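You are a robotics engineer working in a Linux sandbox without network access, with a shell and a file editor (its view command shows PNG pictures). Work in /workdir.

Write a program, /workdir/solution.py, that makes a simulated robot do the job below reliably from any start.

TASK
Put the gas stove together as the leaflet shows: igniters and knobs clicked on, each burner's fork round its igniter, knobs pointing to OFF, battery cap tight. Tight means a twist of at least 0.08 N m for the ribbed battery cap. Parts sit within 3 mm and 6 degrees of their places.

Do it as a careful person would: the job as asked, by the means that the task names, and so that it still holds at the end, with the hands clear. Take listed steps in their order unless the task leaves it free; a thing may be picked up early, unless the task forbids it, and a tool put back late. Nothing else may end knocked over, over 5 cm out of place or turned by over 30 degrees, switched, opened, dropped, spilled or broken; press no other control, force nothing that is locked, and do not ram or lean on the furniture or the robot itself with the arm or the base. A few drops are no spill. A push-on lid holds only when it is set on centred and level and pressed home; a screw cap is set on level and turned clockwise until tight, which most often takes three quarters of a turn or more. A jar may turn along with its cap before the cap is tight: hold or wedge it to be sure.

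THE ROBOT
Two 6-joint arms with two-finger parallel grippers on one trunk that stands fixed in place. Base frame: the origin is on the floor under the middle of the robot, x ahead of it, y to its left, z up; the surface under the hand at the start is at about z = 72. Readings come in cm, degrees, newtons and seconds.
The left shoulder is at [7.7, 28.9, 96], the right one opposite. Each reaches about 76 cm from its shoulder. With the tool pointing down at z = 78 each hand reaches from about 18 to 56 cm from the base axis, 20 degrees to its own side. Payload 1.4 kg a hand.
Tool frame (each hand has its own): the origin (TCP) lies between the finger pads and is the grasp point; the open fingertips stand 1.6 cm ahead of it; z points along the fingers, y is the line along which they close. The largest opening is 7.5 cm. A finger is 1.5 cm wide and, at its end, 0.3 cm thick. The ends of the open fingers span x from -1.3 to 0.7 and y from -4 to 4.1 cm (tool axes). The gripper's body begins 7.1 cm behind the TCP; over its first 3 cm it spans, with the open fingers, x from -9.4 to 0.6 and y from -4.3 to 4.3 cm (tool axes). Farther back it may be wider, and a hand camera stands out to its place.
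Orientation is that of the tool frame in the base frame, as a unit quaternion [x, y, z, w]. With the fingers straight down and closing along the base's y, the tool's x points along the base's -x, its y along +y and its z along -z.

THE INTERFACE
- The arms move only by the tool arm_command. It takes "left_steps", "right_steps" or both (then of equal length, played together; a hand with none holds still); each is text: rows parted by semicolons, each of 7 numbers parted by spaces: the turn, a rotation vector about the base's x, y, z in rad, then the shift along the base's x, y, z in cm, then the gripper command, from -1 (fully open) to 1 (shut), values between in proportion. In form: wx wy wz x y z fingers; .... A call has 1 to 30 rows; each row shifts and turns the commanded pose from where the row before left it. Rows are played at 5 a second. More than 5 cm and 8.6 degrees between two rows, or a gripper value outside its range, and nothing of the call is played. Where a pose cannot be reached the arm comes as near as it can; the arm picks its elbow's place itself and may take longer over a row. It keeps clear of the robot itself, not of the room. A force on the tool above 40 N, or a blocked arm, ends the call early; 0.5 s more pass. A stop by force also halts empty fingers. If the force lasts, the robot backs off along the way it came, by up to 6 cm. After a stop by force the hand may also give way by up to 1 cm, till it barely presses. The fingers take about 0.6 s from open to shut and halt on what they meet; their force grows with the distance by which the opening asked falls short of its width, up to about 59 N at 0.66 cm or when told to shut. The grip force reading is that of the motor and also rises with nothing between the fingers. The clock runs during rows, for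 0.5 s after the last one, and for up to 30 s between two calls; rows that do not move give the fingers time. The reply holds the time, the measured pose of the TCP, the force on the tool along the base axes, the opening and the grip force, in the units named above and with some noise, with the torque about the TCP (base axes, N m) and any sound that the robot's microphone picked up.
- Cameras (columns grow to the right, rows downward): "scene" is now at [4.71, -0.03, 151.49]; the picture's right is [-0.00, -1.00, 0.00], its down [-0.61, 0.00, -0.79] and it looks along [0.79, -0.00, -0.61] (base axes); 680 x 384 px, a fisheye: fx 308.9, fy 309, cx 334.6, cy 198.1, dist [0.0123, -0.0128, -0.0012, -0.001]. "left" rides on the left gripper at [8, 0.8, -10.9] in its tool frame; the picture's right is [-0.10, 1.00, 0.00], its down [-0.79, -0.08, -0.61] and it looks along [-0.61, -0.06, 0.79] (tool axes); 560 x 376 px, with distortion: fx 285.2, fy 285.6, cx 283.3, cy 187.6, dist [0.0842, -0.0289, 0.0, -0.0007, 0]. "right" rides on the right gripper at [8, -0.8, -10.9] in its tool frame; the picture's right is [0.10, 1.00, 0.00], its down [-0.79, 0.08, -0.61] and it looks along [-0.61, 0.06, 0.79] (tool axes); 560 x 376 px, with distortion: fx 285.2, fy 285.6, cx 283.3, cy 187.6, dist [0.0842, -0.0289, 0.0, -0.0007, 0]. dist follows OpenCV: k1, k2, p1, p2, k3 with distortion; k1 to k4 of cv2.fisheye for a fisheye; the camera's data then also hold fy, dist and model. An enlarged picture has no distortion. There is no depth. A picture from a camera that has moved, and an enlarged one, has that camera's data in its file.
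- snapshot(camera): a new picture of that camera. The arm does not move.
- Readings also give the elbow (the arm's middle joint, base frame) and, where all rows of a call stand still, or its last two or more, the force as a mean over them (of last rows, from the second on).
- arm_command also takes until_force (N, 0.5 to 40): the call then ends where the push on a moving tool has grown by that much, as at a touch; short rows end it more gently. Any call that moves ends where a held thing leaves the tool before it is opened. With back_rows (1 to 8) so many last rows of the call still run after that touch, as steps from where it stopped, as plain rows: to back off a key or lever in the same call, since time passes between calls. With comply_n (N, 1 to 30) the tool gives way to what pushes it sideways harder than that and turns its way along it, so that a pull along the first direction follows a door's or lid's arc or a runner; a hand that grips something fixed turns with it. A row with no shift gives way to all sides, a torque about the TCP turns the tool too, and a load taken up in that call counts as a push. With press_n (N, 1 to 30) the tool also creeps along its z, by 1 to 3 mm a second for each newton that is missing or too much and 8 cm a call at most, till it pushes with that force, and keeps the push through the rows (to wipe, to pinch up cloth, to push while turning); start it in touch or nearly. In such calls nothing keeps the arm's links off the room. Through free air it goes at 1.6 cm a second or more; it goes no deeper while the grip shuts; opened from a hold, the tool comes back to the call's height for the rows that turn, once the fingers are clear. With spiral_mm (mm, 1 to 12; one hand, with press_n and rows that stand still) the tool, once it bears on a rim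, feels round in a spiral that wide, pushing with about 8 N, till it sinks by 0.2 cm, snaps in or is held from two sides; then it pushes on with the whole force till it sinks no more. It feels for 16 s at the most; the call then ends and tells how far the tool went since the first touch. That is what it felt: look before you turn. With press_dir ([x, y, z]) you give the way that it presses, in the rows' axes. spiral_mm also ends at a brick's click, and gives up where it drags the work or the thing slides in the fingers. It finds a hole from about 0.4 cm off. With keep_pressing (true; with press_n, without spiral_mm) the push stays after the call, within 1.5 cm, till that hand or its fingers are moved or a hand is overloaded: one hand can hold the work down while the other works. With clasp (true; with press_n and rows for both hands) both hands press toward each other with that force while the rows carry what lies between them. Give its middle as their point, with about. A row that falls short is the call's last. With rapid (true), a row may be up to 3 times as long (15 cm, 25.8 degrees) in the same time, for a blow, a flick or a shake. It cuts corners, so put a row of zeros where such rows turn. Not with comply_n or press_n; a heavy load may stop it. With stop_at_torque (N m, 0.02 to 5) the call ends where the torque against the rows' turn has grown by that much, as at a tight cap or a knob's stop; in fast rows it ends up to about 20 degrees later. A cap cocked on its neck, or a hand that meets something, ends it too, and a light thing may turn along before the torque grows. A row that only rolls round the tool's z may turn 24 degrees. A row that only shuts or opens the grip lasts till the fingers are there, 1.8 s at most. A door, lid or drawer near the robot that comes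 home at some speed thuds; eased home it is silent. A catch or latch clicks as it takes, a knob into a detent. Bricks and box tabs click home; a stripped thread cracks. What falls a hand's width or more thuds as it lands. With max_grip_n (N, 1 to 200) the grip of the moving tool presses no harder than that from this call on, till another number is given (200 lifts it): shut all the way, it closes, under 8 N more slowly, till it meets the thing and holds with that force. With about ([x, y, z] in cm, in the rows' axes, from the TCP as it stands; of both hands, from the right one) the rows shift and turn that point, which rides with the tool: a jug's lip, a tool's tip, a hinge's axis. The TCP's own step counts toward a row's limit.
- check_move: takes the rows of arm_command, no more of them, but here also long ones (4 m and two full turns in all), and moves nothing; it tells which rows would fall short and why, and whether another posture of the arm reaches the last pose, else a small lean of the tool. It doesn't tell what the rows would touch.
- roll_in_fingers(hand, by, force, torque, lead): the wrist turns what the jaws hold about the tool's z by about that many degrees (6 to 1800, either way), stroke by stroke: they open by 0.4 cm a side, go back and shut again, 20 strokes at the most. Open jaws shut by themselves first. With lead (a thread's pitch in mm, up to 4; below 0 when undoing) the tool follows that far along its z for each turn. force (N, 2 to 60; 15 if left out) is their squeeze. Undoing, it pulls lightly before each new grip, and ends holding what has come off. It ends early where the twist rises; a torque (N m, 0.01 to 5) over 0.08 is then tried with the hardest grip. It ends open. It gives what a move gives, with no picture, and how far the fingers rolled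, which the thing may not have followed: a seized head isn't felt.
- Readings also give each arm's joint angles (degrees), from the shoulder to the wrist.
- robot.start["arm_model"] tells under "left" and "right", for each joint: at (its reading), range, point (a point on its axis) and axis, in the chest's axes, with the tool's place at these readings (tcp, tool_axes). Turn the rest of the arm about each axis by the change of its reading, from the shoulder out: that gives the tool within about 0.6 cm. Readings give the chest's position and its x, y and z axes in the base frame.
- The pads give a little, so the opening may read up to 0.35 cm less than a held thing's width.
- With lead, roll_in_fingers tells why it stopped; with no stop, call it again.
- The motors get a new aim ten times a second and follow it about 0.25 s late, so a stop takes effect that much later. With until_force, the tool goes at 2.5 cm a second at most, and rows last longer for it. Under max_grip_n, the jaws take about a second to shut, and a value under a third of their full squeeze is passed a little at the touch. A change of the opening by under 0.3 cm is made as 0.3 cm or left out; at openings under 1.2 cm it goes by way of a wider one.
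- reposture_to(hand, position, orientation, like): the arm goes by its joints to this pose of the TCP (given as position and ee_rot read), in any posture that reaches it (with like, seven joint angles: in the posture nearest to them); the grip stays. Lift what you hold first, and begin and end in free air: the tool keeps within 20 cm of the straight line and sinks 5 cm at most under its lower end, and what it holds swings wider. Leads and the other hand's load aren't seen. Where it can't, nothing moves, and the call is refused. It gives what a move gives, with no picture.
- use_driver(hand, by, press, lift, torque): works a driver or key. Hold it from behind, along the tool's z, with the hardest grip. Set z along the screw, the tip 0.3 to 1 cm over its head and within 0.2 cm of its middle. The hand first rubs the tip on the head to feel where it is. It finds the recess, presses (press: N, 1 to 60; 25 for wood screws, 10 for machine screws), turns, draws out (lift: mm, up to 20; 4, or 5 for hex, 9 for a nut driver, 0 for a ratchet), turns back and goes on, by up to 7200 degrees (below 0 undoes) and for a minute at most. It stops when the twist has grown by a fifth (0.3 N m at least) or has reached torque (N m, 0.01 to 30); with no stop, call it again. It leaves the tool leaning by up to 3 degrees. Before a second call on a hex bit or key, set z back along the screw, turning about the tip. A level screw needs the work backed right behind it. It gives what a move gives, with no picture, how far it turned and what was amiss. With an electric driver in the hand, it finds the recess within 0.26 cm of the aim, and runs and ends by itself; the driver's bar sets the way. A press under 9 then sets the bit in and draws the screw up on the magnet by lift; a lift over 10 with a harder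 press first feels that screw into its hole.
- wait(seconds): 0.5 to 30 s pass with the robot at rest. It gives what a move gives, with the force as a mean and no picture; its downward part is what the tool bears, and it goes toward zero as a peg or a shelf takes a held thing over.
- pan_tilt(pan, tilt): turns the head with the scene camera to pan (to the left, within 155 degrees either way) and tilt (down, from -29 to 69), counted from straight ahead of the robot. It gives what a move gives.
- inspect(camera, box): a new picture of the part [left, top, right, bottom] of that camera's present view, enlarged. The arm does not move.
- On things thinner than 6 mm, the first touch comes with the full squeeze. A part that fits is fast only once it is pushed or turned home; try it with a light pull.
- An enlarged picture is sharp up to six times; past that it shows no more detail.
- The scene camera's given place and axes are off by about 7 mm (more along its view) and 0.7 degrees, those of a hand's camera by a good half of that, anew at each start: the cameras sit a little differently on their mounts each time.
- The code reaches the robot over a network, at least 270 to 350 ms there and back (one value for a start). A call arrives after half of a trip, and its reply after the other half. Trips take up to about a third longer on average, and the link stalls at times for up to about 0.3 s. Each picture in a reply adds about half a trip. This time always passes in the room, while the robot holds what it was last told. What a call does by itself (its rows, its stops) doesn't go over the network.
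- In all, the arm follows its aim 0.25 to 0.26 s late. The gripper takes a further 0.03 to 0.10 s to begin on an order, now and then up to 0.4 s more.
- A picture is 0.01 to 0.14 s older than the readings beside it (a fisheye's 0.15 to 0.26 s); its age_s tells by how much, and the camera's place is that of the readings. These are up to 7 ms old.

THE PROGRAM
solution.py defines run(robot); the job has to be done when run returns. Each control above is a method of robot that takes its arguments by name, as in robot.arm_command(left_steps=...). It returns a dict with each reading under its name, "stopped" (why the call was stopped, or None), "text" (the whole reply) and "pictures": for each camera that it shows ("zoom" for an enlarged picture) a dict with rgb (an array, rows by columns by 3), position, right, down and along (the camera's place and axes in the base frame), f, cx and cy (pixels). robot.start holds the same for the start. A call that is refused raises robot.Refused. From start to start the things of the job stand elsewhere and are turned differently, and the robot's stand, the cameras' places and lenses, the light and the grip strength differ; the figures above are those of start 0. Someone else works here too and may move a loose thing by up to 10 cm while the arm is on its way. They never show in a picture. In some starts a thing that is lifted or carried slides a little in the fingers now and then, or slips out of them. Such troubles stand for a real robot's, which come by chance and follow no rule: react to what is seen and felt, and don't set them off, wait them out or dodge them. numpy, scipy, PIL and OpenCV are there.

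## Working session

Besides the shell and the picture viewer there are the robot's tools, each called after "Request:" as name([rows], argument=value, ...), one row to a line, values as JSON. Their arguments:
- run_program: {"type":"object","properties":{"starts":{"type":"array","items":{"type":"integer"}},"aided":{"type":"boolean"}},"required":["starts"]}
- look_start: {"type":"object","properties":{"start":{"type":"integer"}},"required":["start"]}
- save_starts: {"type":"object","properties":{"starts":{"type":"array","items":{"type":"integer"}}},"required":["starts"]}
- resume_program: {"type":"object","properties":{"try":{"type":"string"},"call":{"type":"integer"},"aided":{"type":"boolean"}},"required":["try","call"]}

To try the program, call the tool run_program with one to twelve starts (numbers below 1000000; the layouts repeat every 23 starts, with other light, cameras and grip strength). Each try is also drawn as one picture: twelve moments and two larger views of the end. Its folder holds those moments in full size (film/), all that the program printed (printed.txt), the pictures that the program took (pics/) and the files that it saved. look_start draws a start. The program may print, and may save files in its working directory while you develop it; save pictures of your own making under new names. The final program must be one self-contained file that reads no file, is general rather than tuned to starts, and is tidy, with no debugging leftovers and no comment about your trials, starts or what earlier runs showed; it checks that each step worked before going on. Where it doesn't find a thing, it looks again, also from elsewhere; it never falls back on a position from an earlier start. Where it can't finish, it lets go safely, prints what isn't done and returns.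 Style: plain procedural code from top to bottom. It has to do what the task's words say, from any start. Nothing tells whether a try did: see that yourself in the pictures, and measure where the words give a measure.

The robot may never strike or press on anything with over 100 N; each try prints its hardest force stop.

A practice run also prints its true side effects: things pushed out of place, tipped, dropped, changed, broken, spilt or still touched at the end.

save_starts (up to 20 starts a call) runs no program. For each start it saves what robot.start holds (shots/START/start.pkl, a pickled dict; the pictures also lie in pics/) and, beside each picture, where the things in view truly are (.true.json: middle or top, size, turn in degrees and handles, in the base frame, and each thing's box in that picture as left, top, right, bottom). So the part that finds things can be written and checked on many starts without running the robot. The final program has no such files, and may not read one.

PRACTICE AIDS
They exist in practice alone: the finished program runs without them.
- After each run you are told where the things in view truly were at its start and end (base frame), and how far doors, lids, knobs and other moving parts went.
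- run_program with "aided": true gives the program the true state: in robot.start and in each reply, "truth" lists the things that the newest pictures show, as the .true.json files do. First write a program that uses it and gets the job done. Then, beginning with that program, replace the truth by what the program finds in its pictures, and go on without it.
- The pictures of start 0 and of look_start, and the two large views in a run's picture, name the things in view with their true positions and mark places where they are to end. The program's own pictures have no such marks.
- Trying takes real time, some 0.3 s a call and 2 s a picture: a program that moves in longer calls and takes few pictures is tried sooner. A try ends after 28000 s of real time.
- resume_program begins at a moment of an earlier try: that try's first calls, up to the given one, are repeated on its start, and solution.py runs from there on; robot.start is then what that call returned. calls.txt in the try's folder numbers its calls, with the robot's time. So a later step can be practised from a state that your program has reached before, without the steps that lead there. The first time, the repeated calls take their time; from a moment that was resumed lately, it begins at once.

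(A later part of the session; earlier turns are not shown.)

```bash
cd /workdir; cat src/d_vision.py src/e_find.py
```

```text
# ---------------------------------------------------------------- pictures

def read_picture(data):
    R = Rotation.from_matrix(np.column_stack([data['right'], data['down'], data['along']])).as_matrix()
    rgb = np.asarray(data['rgb'], np.float32)
    return dict(pose=frame(data['position'], R), focus=np.array([data['f'], data.get('fy', data['f'])]),
                middle=np.array([data['cx'], data['cy']]), dist=data.get('dist'), model=data.get('model'),
                rgb=cv2.GaussianBlur(rgb, (0, 0), .8), size=np.array(rgb.shape[1::-1]),
                raw=np.asarray(data['rgb'], np.uint8),  # dev
                hidden=np.zeros(rgb.shape[:2], np.uint8))


def lens(picture, points):
    """Pixels of points given in the camera's frame."""
    xy = points[..., :2] / np.maximum(points[..., 2:], 1e-2)
    r2, k = np.sum(xy * xy, -1, keepdims=True), picture['dist']
    if picture['model'] == 'fisheye':
        r = np.sqrt(r2) + 1e-9
        t2 = np.arctan(r) ** 2
        xy = xy * np.sqrt(t2) * (1 + t2 * (k[0] + t2 * (k[1] + t2 * (k[2] + t2 * k[3])))) / r
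    elif picture['model'] == 'radial':
        r2, p = np.minimum(r2, 2.2), np.array([k[3], k[2]])
        xy = xy * (1 + r2 * (k[0] + r2 * (k[1] + r2 * k[4])) + 2 * np.clip(xy @ p, -.01, .01)[..., None]) + r2 * p
    return xy * picture['focus'] + picture['middle']


def project(picture, points):
    return lens(picture, apply(inverse(picture['pose']), points))


def in_view(picture, pixels):
    cell = np.clip(pixels + .5, 0, picture['size'] - 1).astype(int)
    within = ((pixels > 3) & (pixels < picture['size'] - 4)).all(-1)
    return within & (picture['hidden'][cell[..., 1], cell[..., 0]] == 0)


def normals(picture, points, tangents):
    pixels = project(picture, points)
    along = project(picture, points + .01 * tangents) - pixels
    return pixels, along[:, ::-1] * (-1, 1) / (length(along)[:, None] + 1e-12)


def direction_of(across):
    return np.round(np.arctan2(across[:, 1], across[:, 0]) / (np.pi / 8)).astype(int) % 8


def edge_maps(picture, blur):
    """How strongly each pixel lies on an edge, for eight directions of the edge's normal."""
    if 'edges' not in picture:
        gx, gy = (cv2.Sobel(picture['rgb'], cv2.CV_32F, *order) / 8 for order in ((1, 0), (0, 1)))
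        xx, xy, yy = (gx * gx).sum(2), (gx * gy).sum(2), (gy * gy).sum(2)
        strength, angle = np.sqrt(xx + yy), np.arctan2(2 * xy, xx - yy) / 2
        strength = strength / (strength + 10)
        picture['edges'] = [np.where(picture['hidden'], .06, strength * np.cos(angle - k * np.pi / 8) ** 8)
                            .astype(np.float32) for k in range(8)]
    grow = np.ones((2 * int(blur / 2 + .5) + 1,) * 2)
    return np.array([cv2.GaussianBlur(cv2.dilate(layer, grow), (0, 0), blur * .7) for layer in picture['edges']])


def find_edges(picture, pixels, across, reach):
    """Along each normal, the offset of the best edge within reach, and whether there is one."""
    offsets = np.arange(-reach - 1, reach + 1.01, .5)
    line = (pixels[:, None] + offsets[:, None] * across[:, None]).astype(np.float32)
    colours = cv2.remap(picture['rgb'], line[..., 0], line[..., 1], cv2.INTER_CUBIC, borderMode=cv2.BORDER_REPLICATE)
    slope = length(colours[:, 2:] - colours[:, :-2])
    before, here, after = slope[:, :-2], slope[:, 1:-1], slope[:, 2:]
    offsets = offsets[2:-2]
    merit = np.where((here > before) & (here >= after), here * np.exp(-.5 * (offsets / (.6 * reach)) ** 2), 0)
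    best = np.arange(len(pixels)), merit.argmax(1)
    fine = .25 * (before - after)[best] / np.minimum((before - 2 * here + after)[best], -1e-6)
    return offsets[best[1]] + np.clip(fine, -.5, .5), (merit[best] > 2.5) & in_view(picture, pixels)


def visible_edges(picture, shape, T, others):
    eye = picture['pose'][:3, 3]
    points, tangents = edges(shape, apply(inverse(T), eye))
    points, tangents = apply(T, points), tangents @ T[:3, :3].T
    seen = apply(inverse(picture['pose']), points)[:, 2] > 3
    for other, place in others:
        seen &= ~blocked(other, apply(inverse(place), points), apply(inverse(place), eye))
    return points[seen], tangents[seen]


def search_pose(picture, points, tangents, doubt, pivot):
    """The motion, drawn from the doubt and narrowed in rounds, that best lays the points on the picture's edges."""
    random = np.random.default_rng(0)
    pixels, across = normals(picture, points, tangents)
    keep = np.flatnonzero((np.abs(pixels - picture['size'] / 2) < picture['size'] * .6).all(1))
    if len(keep) < 12:
        return np.zeros(6)
    keep = random.permutation(keep)[:220]
    layer = direction_of(across[keep])
    root, weight, view = np.linalg.cholesky(doubt).T, np.linalg.inv(doubt), inverse(picture['pose'])
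    tries, blur, scale = random.normal(size=(2000, 6)) @ root * 1.2, None, .4
    tries[0] = 0
    while True:
        moved = (points[keep] - pivot) @ turn(tries[:, :3]).transpose(0, 2, 1) + (pivot + tries[:, None, 3:])
        where = lens(picture, apply(view, moved))
        blur = np.clip(np.median(length(where - pixels[keep])) / 5, 2.5, 12) if blur is None else blur * .6
        cell = np.clip(where + .5, 0, picture['size'] - 1).astype(int)
        score = edge_maps(picture, blur)[layer, cell[..., 1], cell[..., 0]]
        score = np.where((np.abs(cell - where) < 1).all(-1), score, .06).mean(1)
        best = tries[np.argsort(.002 * np.sum(tries @ weight * tries, 1) - score)[:20]]
        if blur < 1.6:
            return best[0]
        tries = np.vstack([best, np.repeat(best, 45, 0) + random.normal(size=(900, 6)) @ root * scale])
        scale *= .5


def fit_pose(picture, shape, T, doubt, others=(), pivot=None, search=True):
    """Fit a shape's pose to the picture, from T with the given covariance of twists about the pivot.
    Gives the pose, the share of its edges that the picture confirms, and the doubt that is left."""
    pivot = apply(T, UP * shape['height'] / 2) if pivot is None else pivot
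    x, start = np.zeros(6), T
    if search:
        x = search_pose(picture, *visible_edges(picture, shape, T, others), doubt, pivot)
    zoom = np.clip(picture['focus'][0] / 600, 1, 1.6)
    # Blur and shading shift an outline slightly, so its size tells the distance only roughly.
    depth = np.r_[0, 0, 0, pivot - picture['pose'][:3, 3]] * .025 / max(shape['radius'], shape['height'] / 2)
    for reach in np.array([5, 3.5, 2.5, 2.5]) * zoom:
        T = twist(x, pivot) @ start
        if reach > 3 * zoom:
            points, tangents = visible_edges(picture, shape, T, others)
            points, tangents = apply(start @ inverse(T), points), tangents @ T[:3, :3] @ start[:3, :3].T
        if len(points) < 12:
            return start, 0., doubt
        pixels, across = normals(picture, apply(twist(x, pivot), points), tangents @ turn(x[:3]).T)
        offsets, found = find_edges(picture, pixels, across, reach)
        goal = pixels + offsets[:, None] * across
        for _ in range(3):
            misses = [np.sum((project(picture, apply(twist(x + dx, pivot), points)) - goal) * across, 1)[found]
                      for dx in np.vstack([np.zeros(6), 1e-3 * np.eye(6)])]
            slopes = (np.array(misses[1:]) - misses[0]) / 1e-3
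            trust = 1 / (1 + (misses[0] / (.25 * reach)) ** 2) / zoom ** 2
            information = slopes * trust @ slopes.T
            evidence = information @ x - slopes @ (trust * misses[0])
            x = np.linalg.solve(information + np.linalg.inv(doubt + np.outer(depth, depth)), evidence)
    share = np.sum(np.abs(misses[0]) < .8 * zoom) / max(in_view(picture, pixels).sum(), 25)
    x = doubt @ np.linalg.solve(doubt + np.outer(depth, depth), x)
    information = np.linalg.solve(np.eye(6) + information @ np.outer(depth, depth), information)
    return twist(x, pivot) @ start, share, np.linalg.inv(information + np.linalg.inv(doubt))
# ---------------------------------------------------------------- finding things

def colours(picture):
    """Masks of the table, and of light, black and brass things, judged against the table's own colour."""
    if 'colours' not in picture:
        rgb = picture['rgb'] + 2
        green = (rgb[..., 1] > 1.1 * rgb[..., 0]) & (rgb[..., 1] > 1.05 * rgb[..., 2])
        red, light, blue = np.log(rgb / np.median(rgb[green] if green.any() else rgb[0], 0)).transpose(2, 0, 1)
        black, tinted = light < -.8, red - light > .11
        brass = tinted & (blue - red < -.55)
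        picture['colours'] = dict(table=~black & ~tinted, black=black & ~brass, brass=brass, light=tinted & ~black & ~brass)
    return picture['colours']


def share_of(picture, colour, points):
    """The share of the points that show a colour; a point out of sight counts as a third."""
    pixels = project(picture, points)
    cell = np.clip(pixels + .5, 0, picture['size'] - 1).astype(int)
    return np.where(in_view(picture, pixels), colours(picture)[colour][cell[..., 1], cell[..., 0]], .33).mean(-1)


def samples(shape):
    """Points that show a shape's colour from above, and points in the air around it."""
    if 'body' not in shape:
        reach = shape['radius'] + 1.4
        points = np.random.default_rng(0).uniform((-reach, -reach, 0), (reach, reach, shape['height']), (60000, 3))
        solid = inside(shape, points)
        upper = ~inside(shape, points + UP * .2) & (points[:, 2] > .4 * shape['height'])
        shape['body'] = points[solid & (upper | (shape['colour'] == 'black'))][:70]
        beside = [inside(shape, points + .7 * np.array([np.cos(a), np.sin(a), 0])) for a in np.arange(8) * np.pi / 4]
        shape['air'] = points[~solid & np.any(beside, 0)][:200]
    return shape['body'], shape['air']


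def likeness(picture, kind, places, yaw):
    """From -1 to 1, how well the colours at these nearby places match a thing of this kind."""
    shape, R = SHAPES[kind], turn(UP * yaw)
    body, air = samples(shape)
    eye = (picture['pose'][:3, 3] - places.mean(0)) @ R
    air = air[~blocked(shape, air, eye) & ~blocked(shape, air, eye, -1)]
    return (share_of(picture, shape['colour'], places[:, None] + body @ R.T)
            + share_of(picture, 'table', places[:, None] + air @ R.T) - 1)


def table_grid(middle, reach, step):
    x, y = np.meshgrid(np.arange(-reach, reach, step), np.arange(-reach, reach, step))
    return np.c_[middle[0] + x.ravel(), middle[1] + y.ravel(), np.full(x.size, TABLE)]


def hide(picture, points, margin):
    """Leave out the part of a picture that lies within these points' outline."""
    points = apply(inverse(picture['pose']), points)
    if (points[:, 2] > 1).sum() > 2:
        hull = cv2.convexHull(np.clip(lens(picture, points[points[:, 2] > 1]), -9000, 9000).astype(np.int32))
        cv2.fillPoly(picture['hidden'], [hull], 1)
        cv2.polylines(picture['hidden'], [hull], True, 1, 2 * margin)
        picture.pop('edges', None)


def pointer_contrast(picture, T):
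    """How much brighter a knob's fin is on the side where its pointer should be."""
    line = np.array([(0, y, 2.6) for y in (-1.3, -.9, -.5, .5, .9, 1.3)])
    cell = np.clip(project(picture, apply(T, line)) + .5, 0, picture['size'] - 1).astype(int)
    brightness = picture['rgb'][cell[:, 1], cell[:, 0], 1]
    return np.log((brightness[:3].mean() + 5) / (brightness[3:].mean() + 5))


def find_fork(picture, kind, T):
    """A burner head's pose, turned so that its fork lies on the picture's edges and on a light colour."""
    along, maps = -SHAPES[kind]['radius'] - np.linspace(.15, 1.3, 6), edge_maps(picture, 1.5)
    prongs, gaps, sides = ([(x, y, 2.3) for x in across for y in along]
                           for across in ((-.85, .85), (-1.6, 0, 1.6), (-1.08, -.62, .62, 1.08)))
    poses, merits = [T @ upright((0, 0, 0), yaw) for yaw in range(0, 360, 3)], []
    for pose in poses:
        pixels, across = normals(picture, apply(pose, sides), pose[:3, 1])
        cell = np.clip(pixels + .5, 0, picture['size'] - 1).astype(int)
        light = share_of(picture, 'light', apply(pose, prongs)) - share_of(picture, 'light', apply(pose, gaps)) / 2
        merits.append(maps[direction_of(across), cell[:, 1], cell[:, 0]].mean() + light / 2)
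    return poses[np.argmax(merits)]


def fit_thing(picture, kind, T, doubt, others=()):
    """As fit_pose, for a loose thing whose fork or pointer may lie another way than T has it."""
    fit = fit_pose(picture, SHAPES[kind], T, doubt, others)
    if kind.endswith('head'):
        turned = find_fork(picture, kind, fit[0])
        if abs(wrap(yaw_of(turned) - yaw_of(fit[0]))) > 5:
            return fit_pose(picture, SHAPES[kind], upright((*turned[:2, 3], T[2, 3]), yaw_of(turned)), doubt / 4, others)
    if kind == 'knob':
        turned = fit_pose(picture, SHAPES[kind], T @ upright((0, 0, 0), 180), doubt, others)
        return max(fit, turned, key=lambda fit: fit[1] + np.clip(pointer_contrast(picture, fit[0]) - 1.2, -1, .1))
    return fit


def refine(picture, kind, place, yaw):
    """The merit and the pose of a thing that stands near a place."""
    T, share, _ = fit_thing(picture, kind, upright(place, yaw), spread(.2, .2, 15, .4, .4, .1))
    pointer = np.clip(pointer_contrast(picture, T) - 1.2, -1, .1) if kind == 'knob' else 0
    return share + likeness(picture, kind, T[None, :3, 3], yaw_of(T))[0] + pointer, T


def sightings(picture, kind, grid, count):
    """Likely poses of things of a kind on the table, each with its merit."""
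    shape, found = SHAPES[kind], []
    step = {'rack': 6, 'pan support': 15}.get(kind, 30)
    for yaw in np.arange(0, 180 if kind == 'knob' else shape['period'] or 1, step):
        body, air = (points @ turn(UP * yaw).T for points in samples(shape))
        places = grid[share_of(picture, shape['colour'], grid[:, None] + body[:3]) > .3]
        places = places[share_of(picture, shape['colour'], places[:, None] + body[:12]) > .5]
        places = places[share_of(picture, 'table', places[:, None] + air[:16]) > .2]
        cells = np.round(places[:, :2] / (.14 * (picture['pose'][2, 3] - TABLE))) @ (1, 1000)
        for cell in np.unique(cells):
            near = places[cells == cell]
            found += [(merit, place, yaw) for merit, place in zip(likeness(picture, kind, near, yaw), near) if merit > .4]
    chosen = []
    for merit, place, yaw in sorted(found, key=lambda item: -item[0]):
        if len(chosen) < count and all(length(place - other[:3, 3]) > shape['radius'] + 1.5 for _, other in chosen):
            chosen.append(refine(picture, kind, place, yaw))
    return chosen


def find_things(pictures, wanted, grid):
    """Poses of the wanted kinds (a list, with repeats) among the grid's places. Big things are found first
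    and then left out of the pictures, so that no piece of them passes for a small thing."""
    things, wanted = [], list(wanted)
    for least, most in ((4, 99), (2, 4), (0, 2)):
        kinds = {kind for kind in wanted if least < SHAPES[kind]['radius'] <= most}
        found = []
        for picture in pictures:
            places = grid[in_view(picture, project(picture, grid))]
            found += [(merit, kind, T) for kind in kinds
                      for merit, T in sightings(picture, kind, places, wanted.count(kind) + 1 + (most < 5))]
        for merit, kind, T in sorted(found, key=lambda item: -item[0]):
            free = all(length(T[:3, 3] - thing['pose'][:3, 3]) > 2.5 for thing in things)
            note('sighting', kind, merit, T[:3, 3], yaw_of(T), free and kind in wanted, level=2)  # dev
            if merit > 1.1 and kind in wanted and free:
                wanted.remove(kind)
                things.append(dict(kind=kind, pose=T))
                for picture in pictures:
                    hide(picture, apply(T, SHAPES[kind]['points']), 1)
    return things


def find_stove(picture):
    """The stove's rough pose: a light top with two dark wells, and free table in front and at the sides."""
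    top = [(x, y, TOP) for x in (-18.5, 0, 18.5) for y in (-11.5, -4, 3.7, 11.5)] + [(x, -4, TOP) for x in (-10, 10)]
    floor = [(x + a, BURNER_Y + b, 3.2) for x in (-10, 10) for a, b in ((-3, 1), (3, 1), (-2, 3.5), (2, 3.5))]
    around = [(x, y, TOP) for x in (-22.5, 22.5) for y in (-8, 0, 10)] + [(x, -14.5, 0) for x in (-18, -14, 14, 18)]
    grid, best = table_grid((50, 0), 80, 1.), (.5, None)
    grid = grid[share_of(picture, 'light', grid[:, None] + np.array(top)[5:7]) > .4]
    for yaw in range(-150, -29, 5):
        merit = sum(share_of(picture, colour, grid[:, None] + np.array(points) @ turn(UP * yaw).T)
                    for colour, points in (('light', top), ('black', floor), ('table', around))) / 3
        if len(grid) and merit.max() > best[0]:
            best = merit.max(), upright(grid[merit > merit.max() - .01].mean(0), yaw)
    return best[1]
```

```bash
cd /workdir; cat src/f_arm.py src/g_see.py
```

```text
# ---------------------------------------------------------------- arms

UPPER_ARM, FOREARM, WRIST_LINK, ELBOW_BEND = 26.4, 25.225, 7.4, 13.77
WRIST = np.array([-4.4, 0, -16.63])
LOWEST, HIGHEST = np.array([-148, -88, 16, -88, 2, -118]), np.array([173, 118, 175, 88, 178, 118])
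PARKED = np.array([-85., 0, 97, 82, 90, 0])
# Per joint: stiffness in N cm a radian, how far it trails a moving command, and how far it sags.
STIFFNESS = 100 * np.array([80, 80, 80, 13, 13, 13])
LAG, SAG = np.array([.4, 1.45, .8, 1., .8, .78]), np.array([0, .33, .15, 0, 0, 0])
SHOULDER = np.eye(6)[1]
# How a wrist joint answers a short pulse: the size at which it starts to move, and its share of the rest.
PULSE_START, PULSE_GAIN = np.array([1.35, 1.35, 1.1]), .4


def forward(side, q):
    """The tool's pose at these joint angles."""
    heading = turn(UP * -side * q[0])
    pitches = np.radians([q[1], q[1] + q[2] - ELBOW_BEND, q[1] + q[2] + q[3]])
    links = np.array([UPPER_ARM, FOREARM, WRIST_LINK])
    wrist = (6, 30 * side, 96) + heading @ (2 + links @ np.sin(pitches), 0, links @ np.cos(pitches))
    R = heading @ Rotation.from_euler('YXZ', [q[1] + q[2] + q[3], side * (90 - q[4]), -side * q[5]], True).as_matrix()
    return frame(wrist - R @ WRIST, R)


def backward(side, T):
    """The joint angles for a pose of the tool, and the length of arm left to spare."""
    wrist = apply(T, WRIST) - (6, 30 * side, 96)
    heading = np.degrees(np.arctan2(wrist[1], wrist[0]))
    pitch, swing, roll = Rotation.from_matrix(turn(UP * -heading) @ T[:3, :3]).as_euler('YXZ', True)
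    out = length(wrist[:2]) - 2 - WRIST_LINK * np.sin(np.radians(pitch))
    up = wrist[2] - WRIST_LINK * np.cos(np.radians(pitch))
    bend = np.arccos(np.clip((out ** 2 + up ** 2 - UPPER_ARM ** 2 - FOREARM ** 2) / (2 * UPPER_ARM * FOREARM), -1, 1))
    shoulder = np.degrees(np.arctan2(out, up) - np.arctan2(FOREARM * np.sin(bend), UPPER_ARM + FOREARM * np.cos(bend)))
    elbow = np.degrees(bend) + ELBOW_BEND
    q = np.array([-side * heading, shoulder, elbow, pitch % 360 - shoulder - elbow, 90 - side * swing, -side * roll])
    return q, UPPER_ARM + FOREARM - np.hypot(out, up)


def tool_pose(arm, q=None, errors=None):
    """Where the tool truly is at these readings, by the arm's calibrated errors."""
    q, errors = arm['q'] if q is None else q, arm['errors'] if errors is None else errors
    sag = errors[18:] * (np.sin(np.radians([q[1], q[1] + q[2], q[1] + q[2] + q[3]])) - (.8, .8, .4))
    T = forward(arm['side'], q + errors[6:12] + np.r_[0, sag, 0, 0])
    return twist(errors[:6], np.array([55., 0, TABLE])) @ T @ twist(errors[12:18])


def angles_for(arm, T):
    """The readings at which the tool truly has this pose, and the length of arm left to spare."""
    read = T
    for _ in range(3):
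        q, spare = backward(arm['side'], read)
        read = forward(arm['side'], q) @ inverse(tool_pose(arm, q)) @ T
    return backward(arm['side'], read)


def within_limits(q):
    """An arm that is folded tightly follows its commands badly, so that counts as a limit too."""
    return (q > LOWEST + 4).all() and (q < HIGHEST - 4).all() and q[2] < 154


def can_reach(arm, T, margin):
    q, spare = angles_for(arm, T)
    return spare > margin and within_limits(q)


def heading(arm, point):
    return np.degrees(np.arctan2(point[1] - 30 * arm['side'], point[0] - 6))


def reach_of(arm):
    return length(arm['read'][:2, 3] - (6, 30 * arm['side']))


def jacobian(arm, q, point):
    """Turn and shift of a point of the tool for a degree of each joint."""
    T = forward(arm['side'], q)
    return np.array([twist_of(forward(arm['side'], q + dq) @ inverse(T), apply(T, point)) for dq in .01 * np.eye(6)]).T * 100


def yielding(arm, q, force, point):
    """How far the commands must lie beyond the joints for this point of the tool to exert a force."""
    return np.degrees(np.degrees(jacobian(arm, q, point)[3:].T @ force) / STIFFNESS)


def take_readings(arm, reply):
    name = arm['name']
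    T = frame(reply[name + '_position'], Rotation.from_quat(reply[name + '_ee_rot']).as_matrix())
    arm.update(read=T, q=backward(arm['side'], T)[0], width=reply[name + '_width'], text=reply['text'],
               stopped=reply.get('stopped'))
    arm.update(force=np.array(reply[name + '_wrist_force']), torque=np.array(reply[name + '_wrist_torque']))  # dev


def renew_aim(arm, rise):
    """Rise clear and give the arm a command that is known exactly, as it is not for either arm after a stop."""
    robot, name = arm['robot'], arm['name']
    take_readings(arm, robot.arm_command(**{name + '_steps': ';'.join([f"0 0 0 0 0 {rise / 3} {arm['grip']}"] * 3)}))
    T = arm['read']
    try:
        take_readings(arm, robot.reposture_to(hand=name, position=list(T[:3, 3]),
                                              orientation=list(Rotation.from_matrix(T[:3, :3]).as_quat())))
        arm['unsure'].discard(name)
    except robot.Refused as refusal:
        print(f'The {name} arm keeps its old command: {refusal}')
    arm.update(aim=T, aim_q=backward(arm['side'], T)[0])


def play(arm, commands, **options):
    """Command these joint angles, a row each, with rows in between where a step is too long."""
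    rows = []
    for goal in commands:
        start, goal = arm['aim_q'], np.clip(goal, LOWEST, HIGHEST)
        for count in range(1, 99):
            poses = [arm['aim']] + [forward(arm['side'], q) for q in np.linspace(start, goal, count + 1)[1:]]
            steps = np.array([twist_of(b @ inverse(a), a[:3, 3]) for a, b in zip(poses, poses[1:])])
            if length(steps[:, :3]).max() < 8.4 and length(steps[:, 3:]).max() < 4.8:
                break
        rows += [' '.join(f'{value:.6f}' for value in (*np.radians(step[:3]), *step[3:], arm['grip'])) for step in steps]
        arm.update(aim=poses[-1], aim_q=goal)
    for first in range(0, len(rows), 30):
        reply = arm['robot'].arm_command(**{arm['name'] + '_steps': ';'.join(rows[first:first + 30])}, **options)
        take_readings(arm, reply)
        if reply['stopped']:
            note('STOP', reply['stopped'])  # dev
            arm.update(aim=arm['read'], aim_q=arm['q'])
            arm['unsure'].update(SIDE)
            raise Setback(reply['stopped'])


def load_offset(arm, q):
    held = arm['held']
    return yielding(arm, q, UP * held['weight'], held['in_hand'][:3, 3]) - SAG if held else -SAG


def lead(change):
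    """What a command must add to a change of the joints to make up for their friction."""
    return LAG * np.clip(change / .3, -1, 1)


def glide(arm, waypoints, speed=4., force=np.zeros(3), point=np.zeros(3), **options):
    """Move through these joint angles at about `speed` cm a row, against a force that grows on the way."""
    path = [arm['q']]
    for goal in waypoints:
        a, b = forward(arm['side'], path[-1]), forward(arm['side'], goal)
        way = max(length(b[:3, 3] - a[:3, 3]), np.abs(goal - path[-1]).max() * .6)
        path += list(np.linspace(path[-1], goal, int(way / speed) + 2)[1:])
    leads = [lead(path[min(k + 3, len(path) - 1)] - path[max(k - 3, 0)]) for k in range(1, len(path))]
    push = yielding(arm, path[-1], force, point)
    commands = [q + leads[k] + load_offset(arm, q) + push * (k + 1) / len(leads) for k, q in enumerate(path[1:])]
    play(arm, commands + commands[-1:] * 2, **options)
    note('glide', arm['name'], reach_of(arm), leads[-1], arm['q'] - path[-1], level=4)  # dev


def straight(arm, T):
    """Joint angles along the straight line from where the tool is to a pose."""
    here = tool_pose(arm)
    change = twist_of(T @ inverse(here), here[:3, 3])
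    count = int(max(length(change[3:]) / 3, length(change[:3]) / 10)) + 1
    return [angles_for(arm, twist(change * (k + 1) / count, here[:3, 3]) @ here)[0] for k in range(count)]


def raised(T, rise):
    return frame(UP * rise) @ T


def drawn_in(arm, T):
    """Joint angles for a pose, brought nearer if the arm would be almost straight, where it moves unsurely."""
    outward = turn(UP * heading(arm, T[:3, 3]))[:, 0]
    return angles_for(arm, frame(-outward * max(1.5 - angles_for(arm, T)[1], 0)) @ T)[0]


def level_way(arm, start, end):
    """Joint angles that swing the tool round the shoulder from one pose to another and keep its load level."""
    swing = lambda angle: twist(np.r_[0, 0, angle, 0, 0, 0], np.array([6., 30 * arm['side'], 0]))
    a, b = heading(arm, start[:3, 3]), heading(arm, end[:3, 3])
    first = swing(-a) @ start
    short = twist_of(swing(-b) @ end @ inverse(first), first[:3, 3])
    long = np.r_[short[:3] * (1 - 360 / (length(short[:3]) + 1e-6)), short[3:]]
    shares = np.linspace(0, 1, int(max(abs(b - a), length(short[:3]), 2 * length(short[3:])) / 12) + 2)
    ways = [[drawn_in(arm, swing(a + (b - a) * t) @ twist(change * t, first[:3, 3]) @ first) for t in shares]
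            for change in ([short, long] if length(short[:3]) > 120 else [short])]
    return min(ways, key=lambda way: np.abs(np.diff(way, axis=0)).sum())[1:-1]


def travel(arm, T):
    """Go to a pose: straight up, across at a height that clears everything, and straight down."""
    if arm['name'] in arm['unsure']:
        renew_aim(arm, 0.)
    here = tool_pose(arm)
    level = TABLE + TOP + 8.5 + (max(arm['held']['depth'], 1.6) if arm['held'] else 1.6)
    if length(T[:2, 3] - here[:2, 3]) < 2.5 and length(turn_of(T[:3, :3] @ here[:3, :3].T)) < 12:
        return glide(arm, straight(arm, T))
    up, down = ([raised(pose, rise) for rise in np.arange(0, max(level - pose[2, 3], 0) + 2.5, 3)] for pose in (here, T))
    across = level_way(arm, up[-1], down[-1]) if arm['held'] else []
    glide(arm, [drawn_in(arm, pose) for pose in up[1:]] + across + [drawn_in(arm, pose) for pose in down[::-1]])


def park(arm):
    if np.abs(arm['q'] - PARKED).max() > 10:
        if arm['name'] in arm['unsure']:
            renew_aim(arm, 0.)
        here = tool_pose(arm)
        way = [drawn_in(arm, raised(here, rise)) for rise in np.arange(3, TABLE + 20 - here[2, 3], 3)]
        glide(arm, way + [np.r_[(2 * arm['q'][0] + PARKED[0]) / 3, PARKED[1:]], PARKED])


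def make_room(job, arm=None):
    """Park every arm but this one."""
    for other in job['arms'].values():
        if other is not arm:
            park(other)


def pulse(arm, change):
    """Shift the wrist's joints by less than their friction allows a steady command to: by one short push each."""
    q, sense = arm['q'], ((change < 0).astype(int), np.arange(3))
    rest = q + load_offset(arm, q)
    push = np.sign(change) * (arm['pulse'][sense] + np.abs(change) / PULSE_GAIN)
    play(arm, [rest, rest + np.r_[0, 0, 0, push * min(1, 8 / length(push))], rest])
    moved = (arm['q'] - q)[3:] + (np.sum((arm['q'] - q)[1:3]), 0, 0)
    short = (change - moved) * np.sign(change) / PULSE_GAIN
    arm['pulse'][sense] += np.clip(.6 * short + .15 * (np.abs(moved) < .06), -.6, .6) * (change != 0)
    arm['pulse'] = np.clip(arm['pulse'], PULSE_START - 1, PULSE_START + 1.2)
    note('pulse', change, moved, level=3)  # dev
    return moved


def poise(arm, T, point):
    """Go to where the shoulder alone can lower a point of the tool to where the pose T has it."""
    q = angles_for(arm, T)[0]
    glide(arm, straight(arm, tool_pose(arm, q + SHOULDER * .9 / jacobian(arm, q, point)[5, 1])), 2)
    height = apply(tool_pose(arm), point)[2] - apply(T, point)[2]
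    if height < .4:
        lower_by_shoulder(arm, height - .9, point, 0.)


def settle(arm, T, point, sideways, turning=99., along=None):
    """Aim a point of the tool, by pulses of the wrist, so that lowering the shoulder (or else a move along
    the given direction) brings it to where the pose T has it."""
    stuck = 0
    for _ in range(9):
        here, J = tool_pose(arm), jacobian(arm, arm['q'], point)
        miss = twist_of(T @ inverse(here), apply(here, point))
        way = J[:, 1] if along is None else np.r_[0, 0, 0, along]
        off = length(np.cross(miss[3:], way[3:])) / length(way[3:])
        first = 2 if abs(miss[2]) > turning else 3
        if off < sideways and first == 3 or stuck > 2:
            break
        change = np.zeros(3)
        change[:5 - first] = np.linalg.solve(np.c_[way, J[:, 3:8 - first]][first:], miss[first:])[1:]
        change *= (np.abs(change) * length(J[3:, 3:].T) > .5 * sideways) | (first == 2)
        if not change.any():
            break
        stuck = stuck + 1 if length(pulse(arm, change * min(1, 1.6 / np.abs(change).max()))) < .08 else 0
    note('settled', _, 'off', off, 'dz', miss[5], 'turn', miss[:3], level=2)  # dev


def lower_by_shoulder(arm, drop, point, force=1.5):
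    """Lower a point of the tool while friction holds all other joints still. Gives how far it sank."""
    q, height = arm['q'], apply(tool_pose(arm), point)[2]
    change = SHOULDER * (np.sign(drop) * LAG[1] - drop / jacobian(arm, q, point)[5, 1]) + yielding(arm, q, -UP * force, point)
    play(arm, [q + load_offset(arm, q) + change * share for share in (.6, .85, 1, 1)])
    note('lower', drop, height - apply(tool_pose(arm), point)[2], force, reach_of(arm), level=3)  # dev
    return height - apply(tool_pose(arm), point)[2]


def touch_down(arm, drop, point):
    """Lower a point of the tool until it rests on what is expected about that far below."""
    for expected in (max(drop, 0), 0):
        if lower_by_shoulder(arm, expected + .55, point) < expected + .3:
            return


def set_opening(arm, opening):
    arm['grip'] = round(float(np.clip(1 - opening / 3.75, -1, 1)), 4)


def open_to(arm, opening):
    """Open the fingers, with the arm left at rest where it is."""
    arm['held'] = None
    play(arm, [arm['q']])
    set_opening(arm, opening)
    play(arm, [arm['aim_q']] * 2)


def squeeze(arm, force):
    arm['grip'] = 1
    play(arm, [arm['aim_q']], max_grip_n=force)
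    play(arm, [arm['aim_q']] * 2)


# ---------------------------------------------------------------- looking

def new_arm(robot, name, unsure):
    """An arm's state. Its camera's true place on the gripper is found from the fingers in the first picture."""
    doubt = spread(.8, .8, 1, 1.2, 1.2, 1.2, .5, .6, .6, 2, 1, 2, .3, .3, .3, .05, .05, .05, .7, .7, .7)
    arm = dict(name=name, side=SIDE[name], robot=robot, grip=-1, held=None, errors=np.zeros(len(doubt)), doubt=doubt,
               pulse=np.tile(PULSE_START, (2, 1)), unsure=unsure)
    take_readings(arm, robot.start)
    picture = read_picture(robot.start['pictures'][name])
    picture['pose'] = arm['given_mount'] = inverse(arm['read']) @ picture['pose']
    T, share, _ = fit_pose(picture, fingers_shape(arm['width']), np.eye(4), spread(.4, .4, .4, .3, .3, .3))
    note('fingers', name, share, twist_of(T))  # dev
    arm['mount'] = inverse(T) @ picture['pose']
    arm['lens'] = {key: picture[key] for key in ('focus', 'middle', 'dist', 'model', 'size')}
    return arm


def box_around(view, points, margin):
    """The box of a camera's view that holds these points."""
    pixels = project(view, points)
    size = min((pixels.max(0) - pixels.min(0)).max() + 2 * margin, view['size'].min())
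    corner = np.clip((pixels.max(0) + pixels.min(0) - size) / 2, 0, view['size'] - size)
    return [int(value) for value in (*corner, *(corner + size))]


def hand_picture(arm, points=None, margin=25):
    """A picture from the hand, enlarged round the points if there are any, with the fingers left out."""
    if points is None:
        data = arm['robot'].snapshot(camera=arm['name'])['pictures'][arm['name']]
    else:
        box = box_around(dict(arm['lens'], pose=tool_pose(arm) @ arm['mount']), points, margin)
        data = arm['robot'].inspect(camera=arm['name'], box=box)['pictures']['zoom']
    picture = read_picture(data)
    arm['q'] = backward(arm['side'], picture['pose'] @ inverse(arm['given_mount']))[0]
    picture['pose'] = tool_pose(arm) @ arm['mount']
    for piece in FINGER_PIECES:
        for side in (1, -1):
            corners = np.array([(x, side * (arm['width'] / 2 + y), z) for x, z, *span in piece for y in span])
            hide(picture, apply(tool_pose(arm), corners), int(1 + picture['focus'][0] / 190))
    return picture


def tool_rotation(yaw, tilt):
    """The tool pointing down and, by the tilt, forward along the yaw, with the fingers side by side."""
    return turn(UP * yaw) @ turn((0, 180 - tilt, 0))


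def calibrate(job, arm):
    """Find the arm's errors from how the stove looks to its camera from several poses."""
    side, views = arm['side'], 0
    for x, y, z, tilt, swing in ((14, -16, 19, 15, 0), (12, -6, 16, 35, 0), (3, -12, 15, 25, -15), (18, -13, 14, 5, -25),
                                 (8, -18, 13, 40, 20), (12, -2, 13, 35, 0)):
        point = apply(job['stove'], (-side * x, y, z))
        poses = [frame(point, tool_rotation(heading(arm, point) + side * swing, more)) for more in range(tilt, 56, 5)]
        poses = [T for T in poses if can_reach(arm, T, 2)]
        if not poses:
            continue
        travel(arm, poses[0])
        picture, pivot = hand_picture(arm), tool_pose(arm)[:3, 3]
        H = np.array([twist_of(tool_pose(arm, errors=arm['errors'] + change) @ inverse(tool_pose(arm)), pivot)
                      for change in -.01 * np.eye(len(arm['errors']))]).T * 100
        doubt = H @ arm['doubt'] @ H.T + spread(.12, .12, .15, .08, .08, .05)
        T, share, left = fit_pose(picture, SHAPES['stove'], job['stove'], doubt, standing(job), pivot)
        note('calibrate', share, twist_of(T @ inverse(job['stove']), pivot))  # dev
        keep('calibrate', picture, [('stove', T)])  # dev
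        if share > .6:
            gain = arm['doubt'] @ H.T @ np.linalg.inv(doubt)
            arm['errors'] = arm['errors'] + gain @ twist_of(T @ inverse(job['stove']), pivot)
            arm['doubt'] = arm['doubt'] - gain @ (doubt - left) @ gain.T
            views += 1
    note('errors', arm['errors'])  # dev
    return views


def standing(job):
    """The shapes and poses of the parts that are already on the stove."""
    return [(SHAPES[kind], job['stove'] @ seat) for kind, seat in job['seated']]


def scene_pictures(job, stove):
    """Enlarged pictures from the head of a stove that stands about there, and of the table on both its sides."""
    job['robot'].pan_tilt(pan=float(np.degrees(np.arctan2(stove[1, 3], stove[0, 3]))), tilt=52)
    wide = read_picture(job['robot'].snapshot(camera='scene')['pictures']['scene'])
    boxes = [box_around(wide, apply(stove, [(x, -5, 1)]), 95) for x in (0, -38, 38)]
    return [read_picture(job['robot'].inspect(camera='scene', box=box)['pictures']['zoom']) for box in boxes]


def survey(job):
    """Find the stove with the head's camera, and then the things whose places are not known."""
    for pan in (None, 0, 45, -45):
        guess = job['stove']
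        if pan is not None:
            job['robot'].pan_tilt(pan=pan, tilt=52)
            guess = find_stove(read_picture(job['robot'].snapshot(camera='scene')['pictures']['scene']))
        if guess is None:
            continue
        pictures = scene_pictures(job, guess)
        T, share, _ = fit_pose(pictures[0], SHAPES['stove'], guess, spread(.8, .8, 3, 1.5, 1.5, 1), standing(job))
        note('scene', share, twist_of(T @ inverse(guess), guess[:3, 3]))  # dev
        if share > .5:
            break
    else:
        raise Setback('the stove is not to be seen')
    if job['stove'] is None or length(T[:2, 3] - job['stove'][:2, 3]) + abs(yaw_of(T) - yaw_of(job['stove'])) / 3 > .6:
        job['stove'] = upright((*T[:2, 3], TABLE), yaw_of(T))
    for picture in pictures:
        picture['pose'] = job['stove'] @ inverse(T) @ picture['pose']
    spot_lost(job, pictures, table_grid(job['stove'][:3, 3], 70, .45))


def spot_lost(job, pictures, grid):
    for picture in pictures:
        hide(picture, apply(job['stove'], [(x, y, z) for x in (-20.3, 20.3) for y in (-13, 13) for z in (1, TOP)]), 1)
        for thing in job['things']:
            hide(picture, apply(thing['pose'], SHAPES[thing['kind']]['points']), 1)
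    for thing in find_things(pictures, job['lost'], grid):
        job['lost'].remove(thing['kind'])
        job['things'].append(thing)
        if thing['kind'] == 'rack':
            job['things'] += [dict(kind=slot[0], pose=thing['pose'] @ frame(slot[1]), slot=slot) for slot in job['slots']]
    for picture in pictures: keep('survey', picture, [(t['kind'], t['pose']) for t in job['things']])  # dev
    note('lost', job['lost'])  # dev


def search_by_hand(job):
    """Look over the table, place by place, with the hands' cameras for things that the head does not see."""
    for x, y in ((28, 10), (28, -15), (10, -24), (48, -15), (48, 10), (10, 24)):
        for spot in apply(job['stove'], [(x, y, 0), (-x, y, 0)]):
            views = [(arm, frame(spot, tool_rotation(heading(arm, spot), tilt)) @ frame((4, 0, -22)))
                     for tilt in range(0, 41, 5) for arm in job['arms'].values()]
            views = [view for view in views if can_reach(*view, 2)]
            if job['lost'] and views:
                arm, T = views[0]
                make_room(job, arm)
                travel(arm, T)
                spot_lost(job, [hand_picture(arm, spot + np.array([(-10, -10, 0), (10, 10, 0), (-10, 10, 0), (10, -10, 0)]))],
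                          table_grid(spot, 18, .35))


def lose(job, thing):
    """Forget where a thing was. What stands in the rack is found again with the rack."""
    racked = 'slot' in thing
    job['things'] = [other for other in job['things']
                     if other is not thing and not (racked and ('slot' in other or other['kind'] == 'rack'))]
    job['lost'].append('rack' if racked else thing['kind'])


def outline_of(job):
    """The hull of everything that stands on the table, within which there surely is table."""
    things = [dict(kind='stove', pose=job['stove'])] + job['things']
    points = np.vstack([apply(thing['pose'], SHAPES[thing['kind']]['points']) for thing in things])
    return cv2.convexHull(points[:, :2].astype(np.float32))
```

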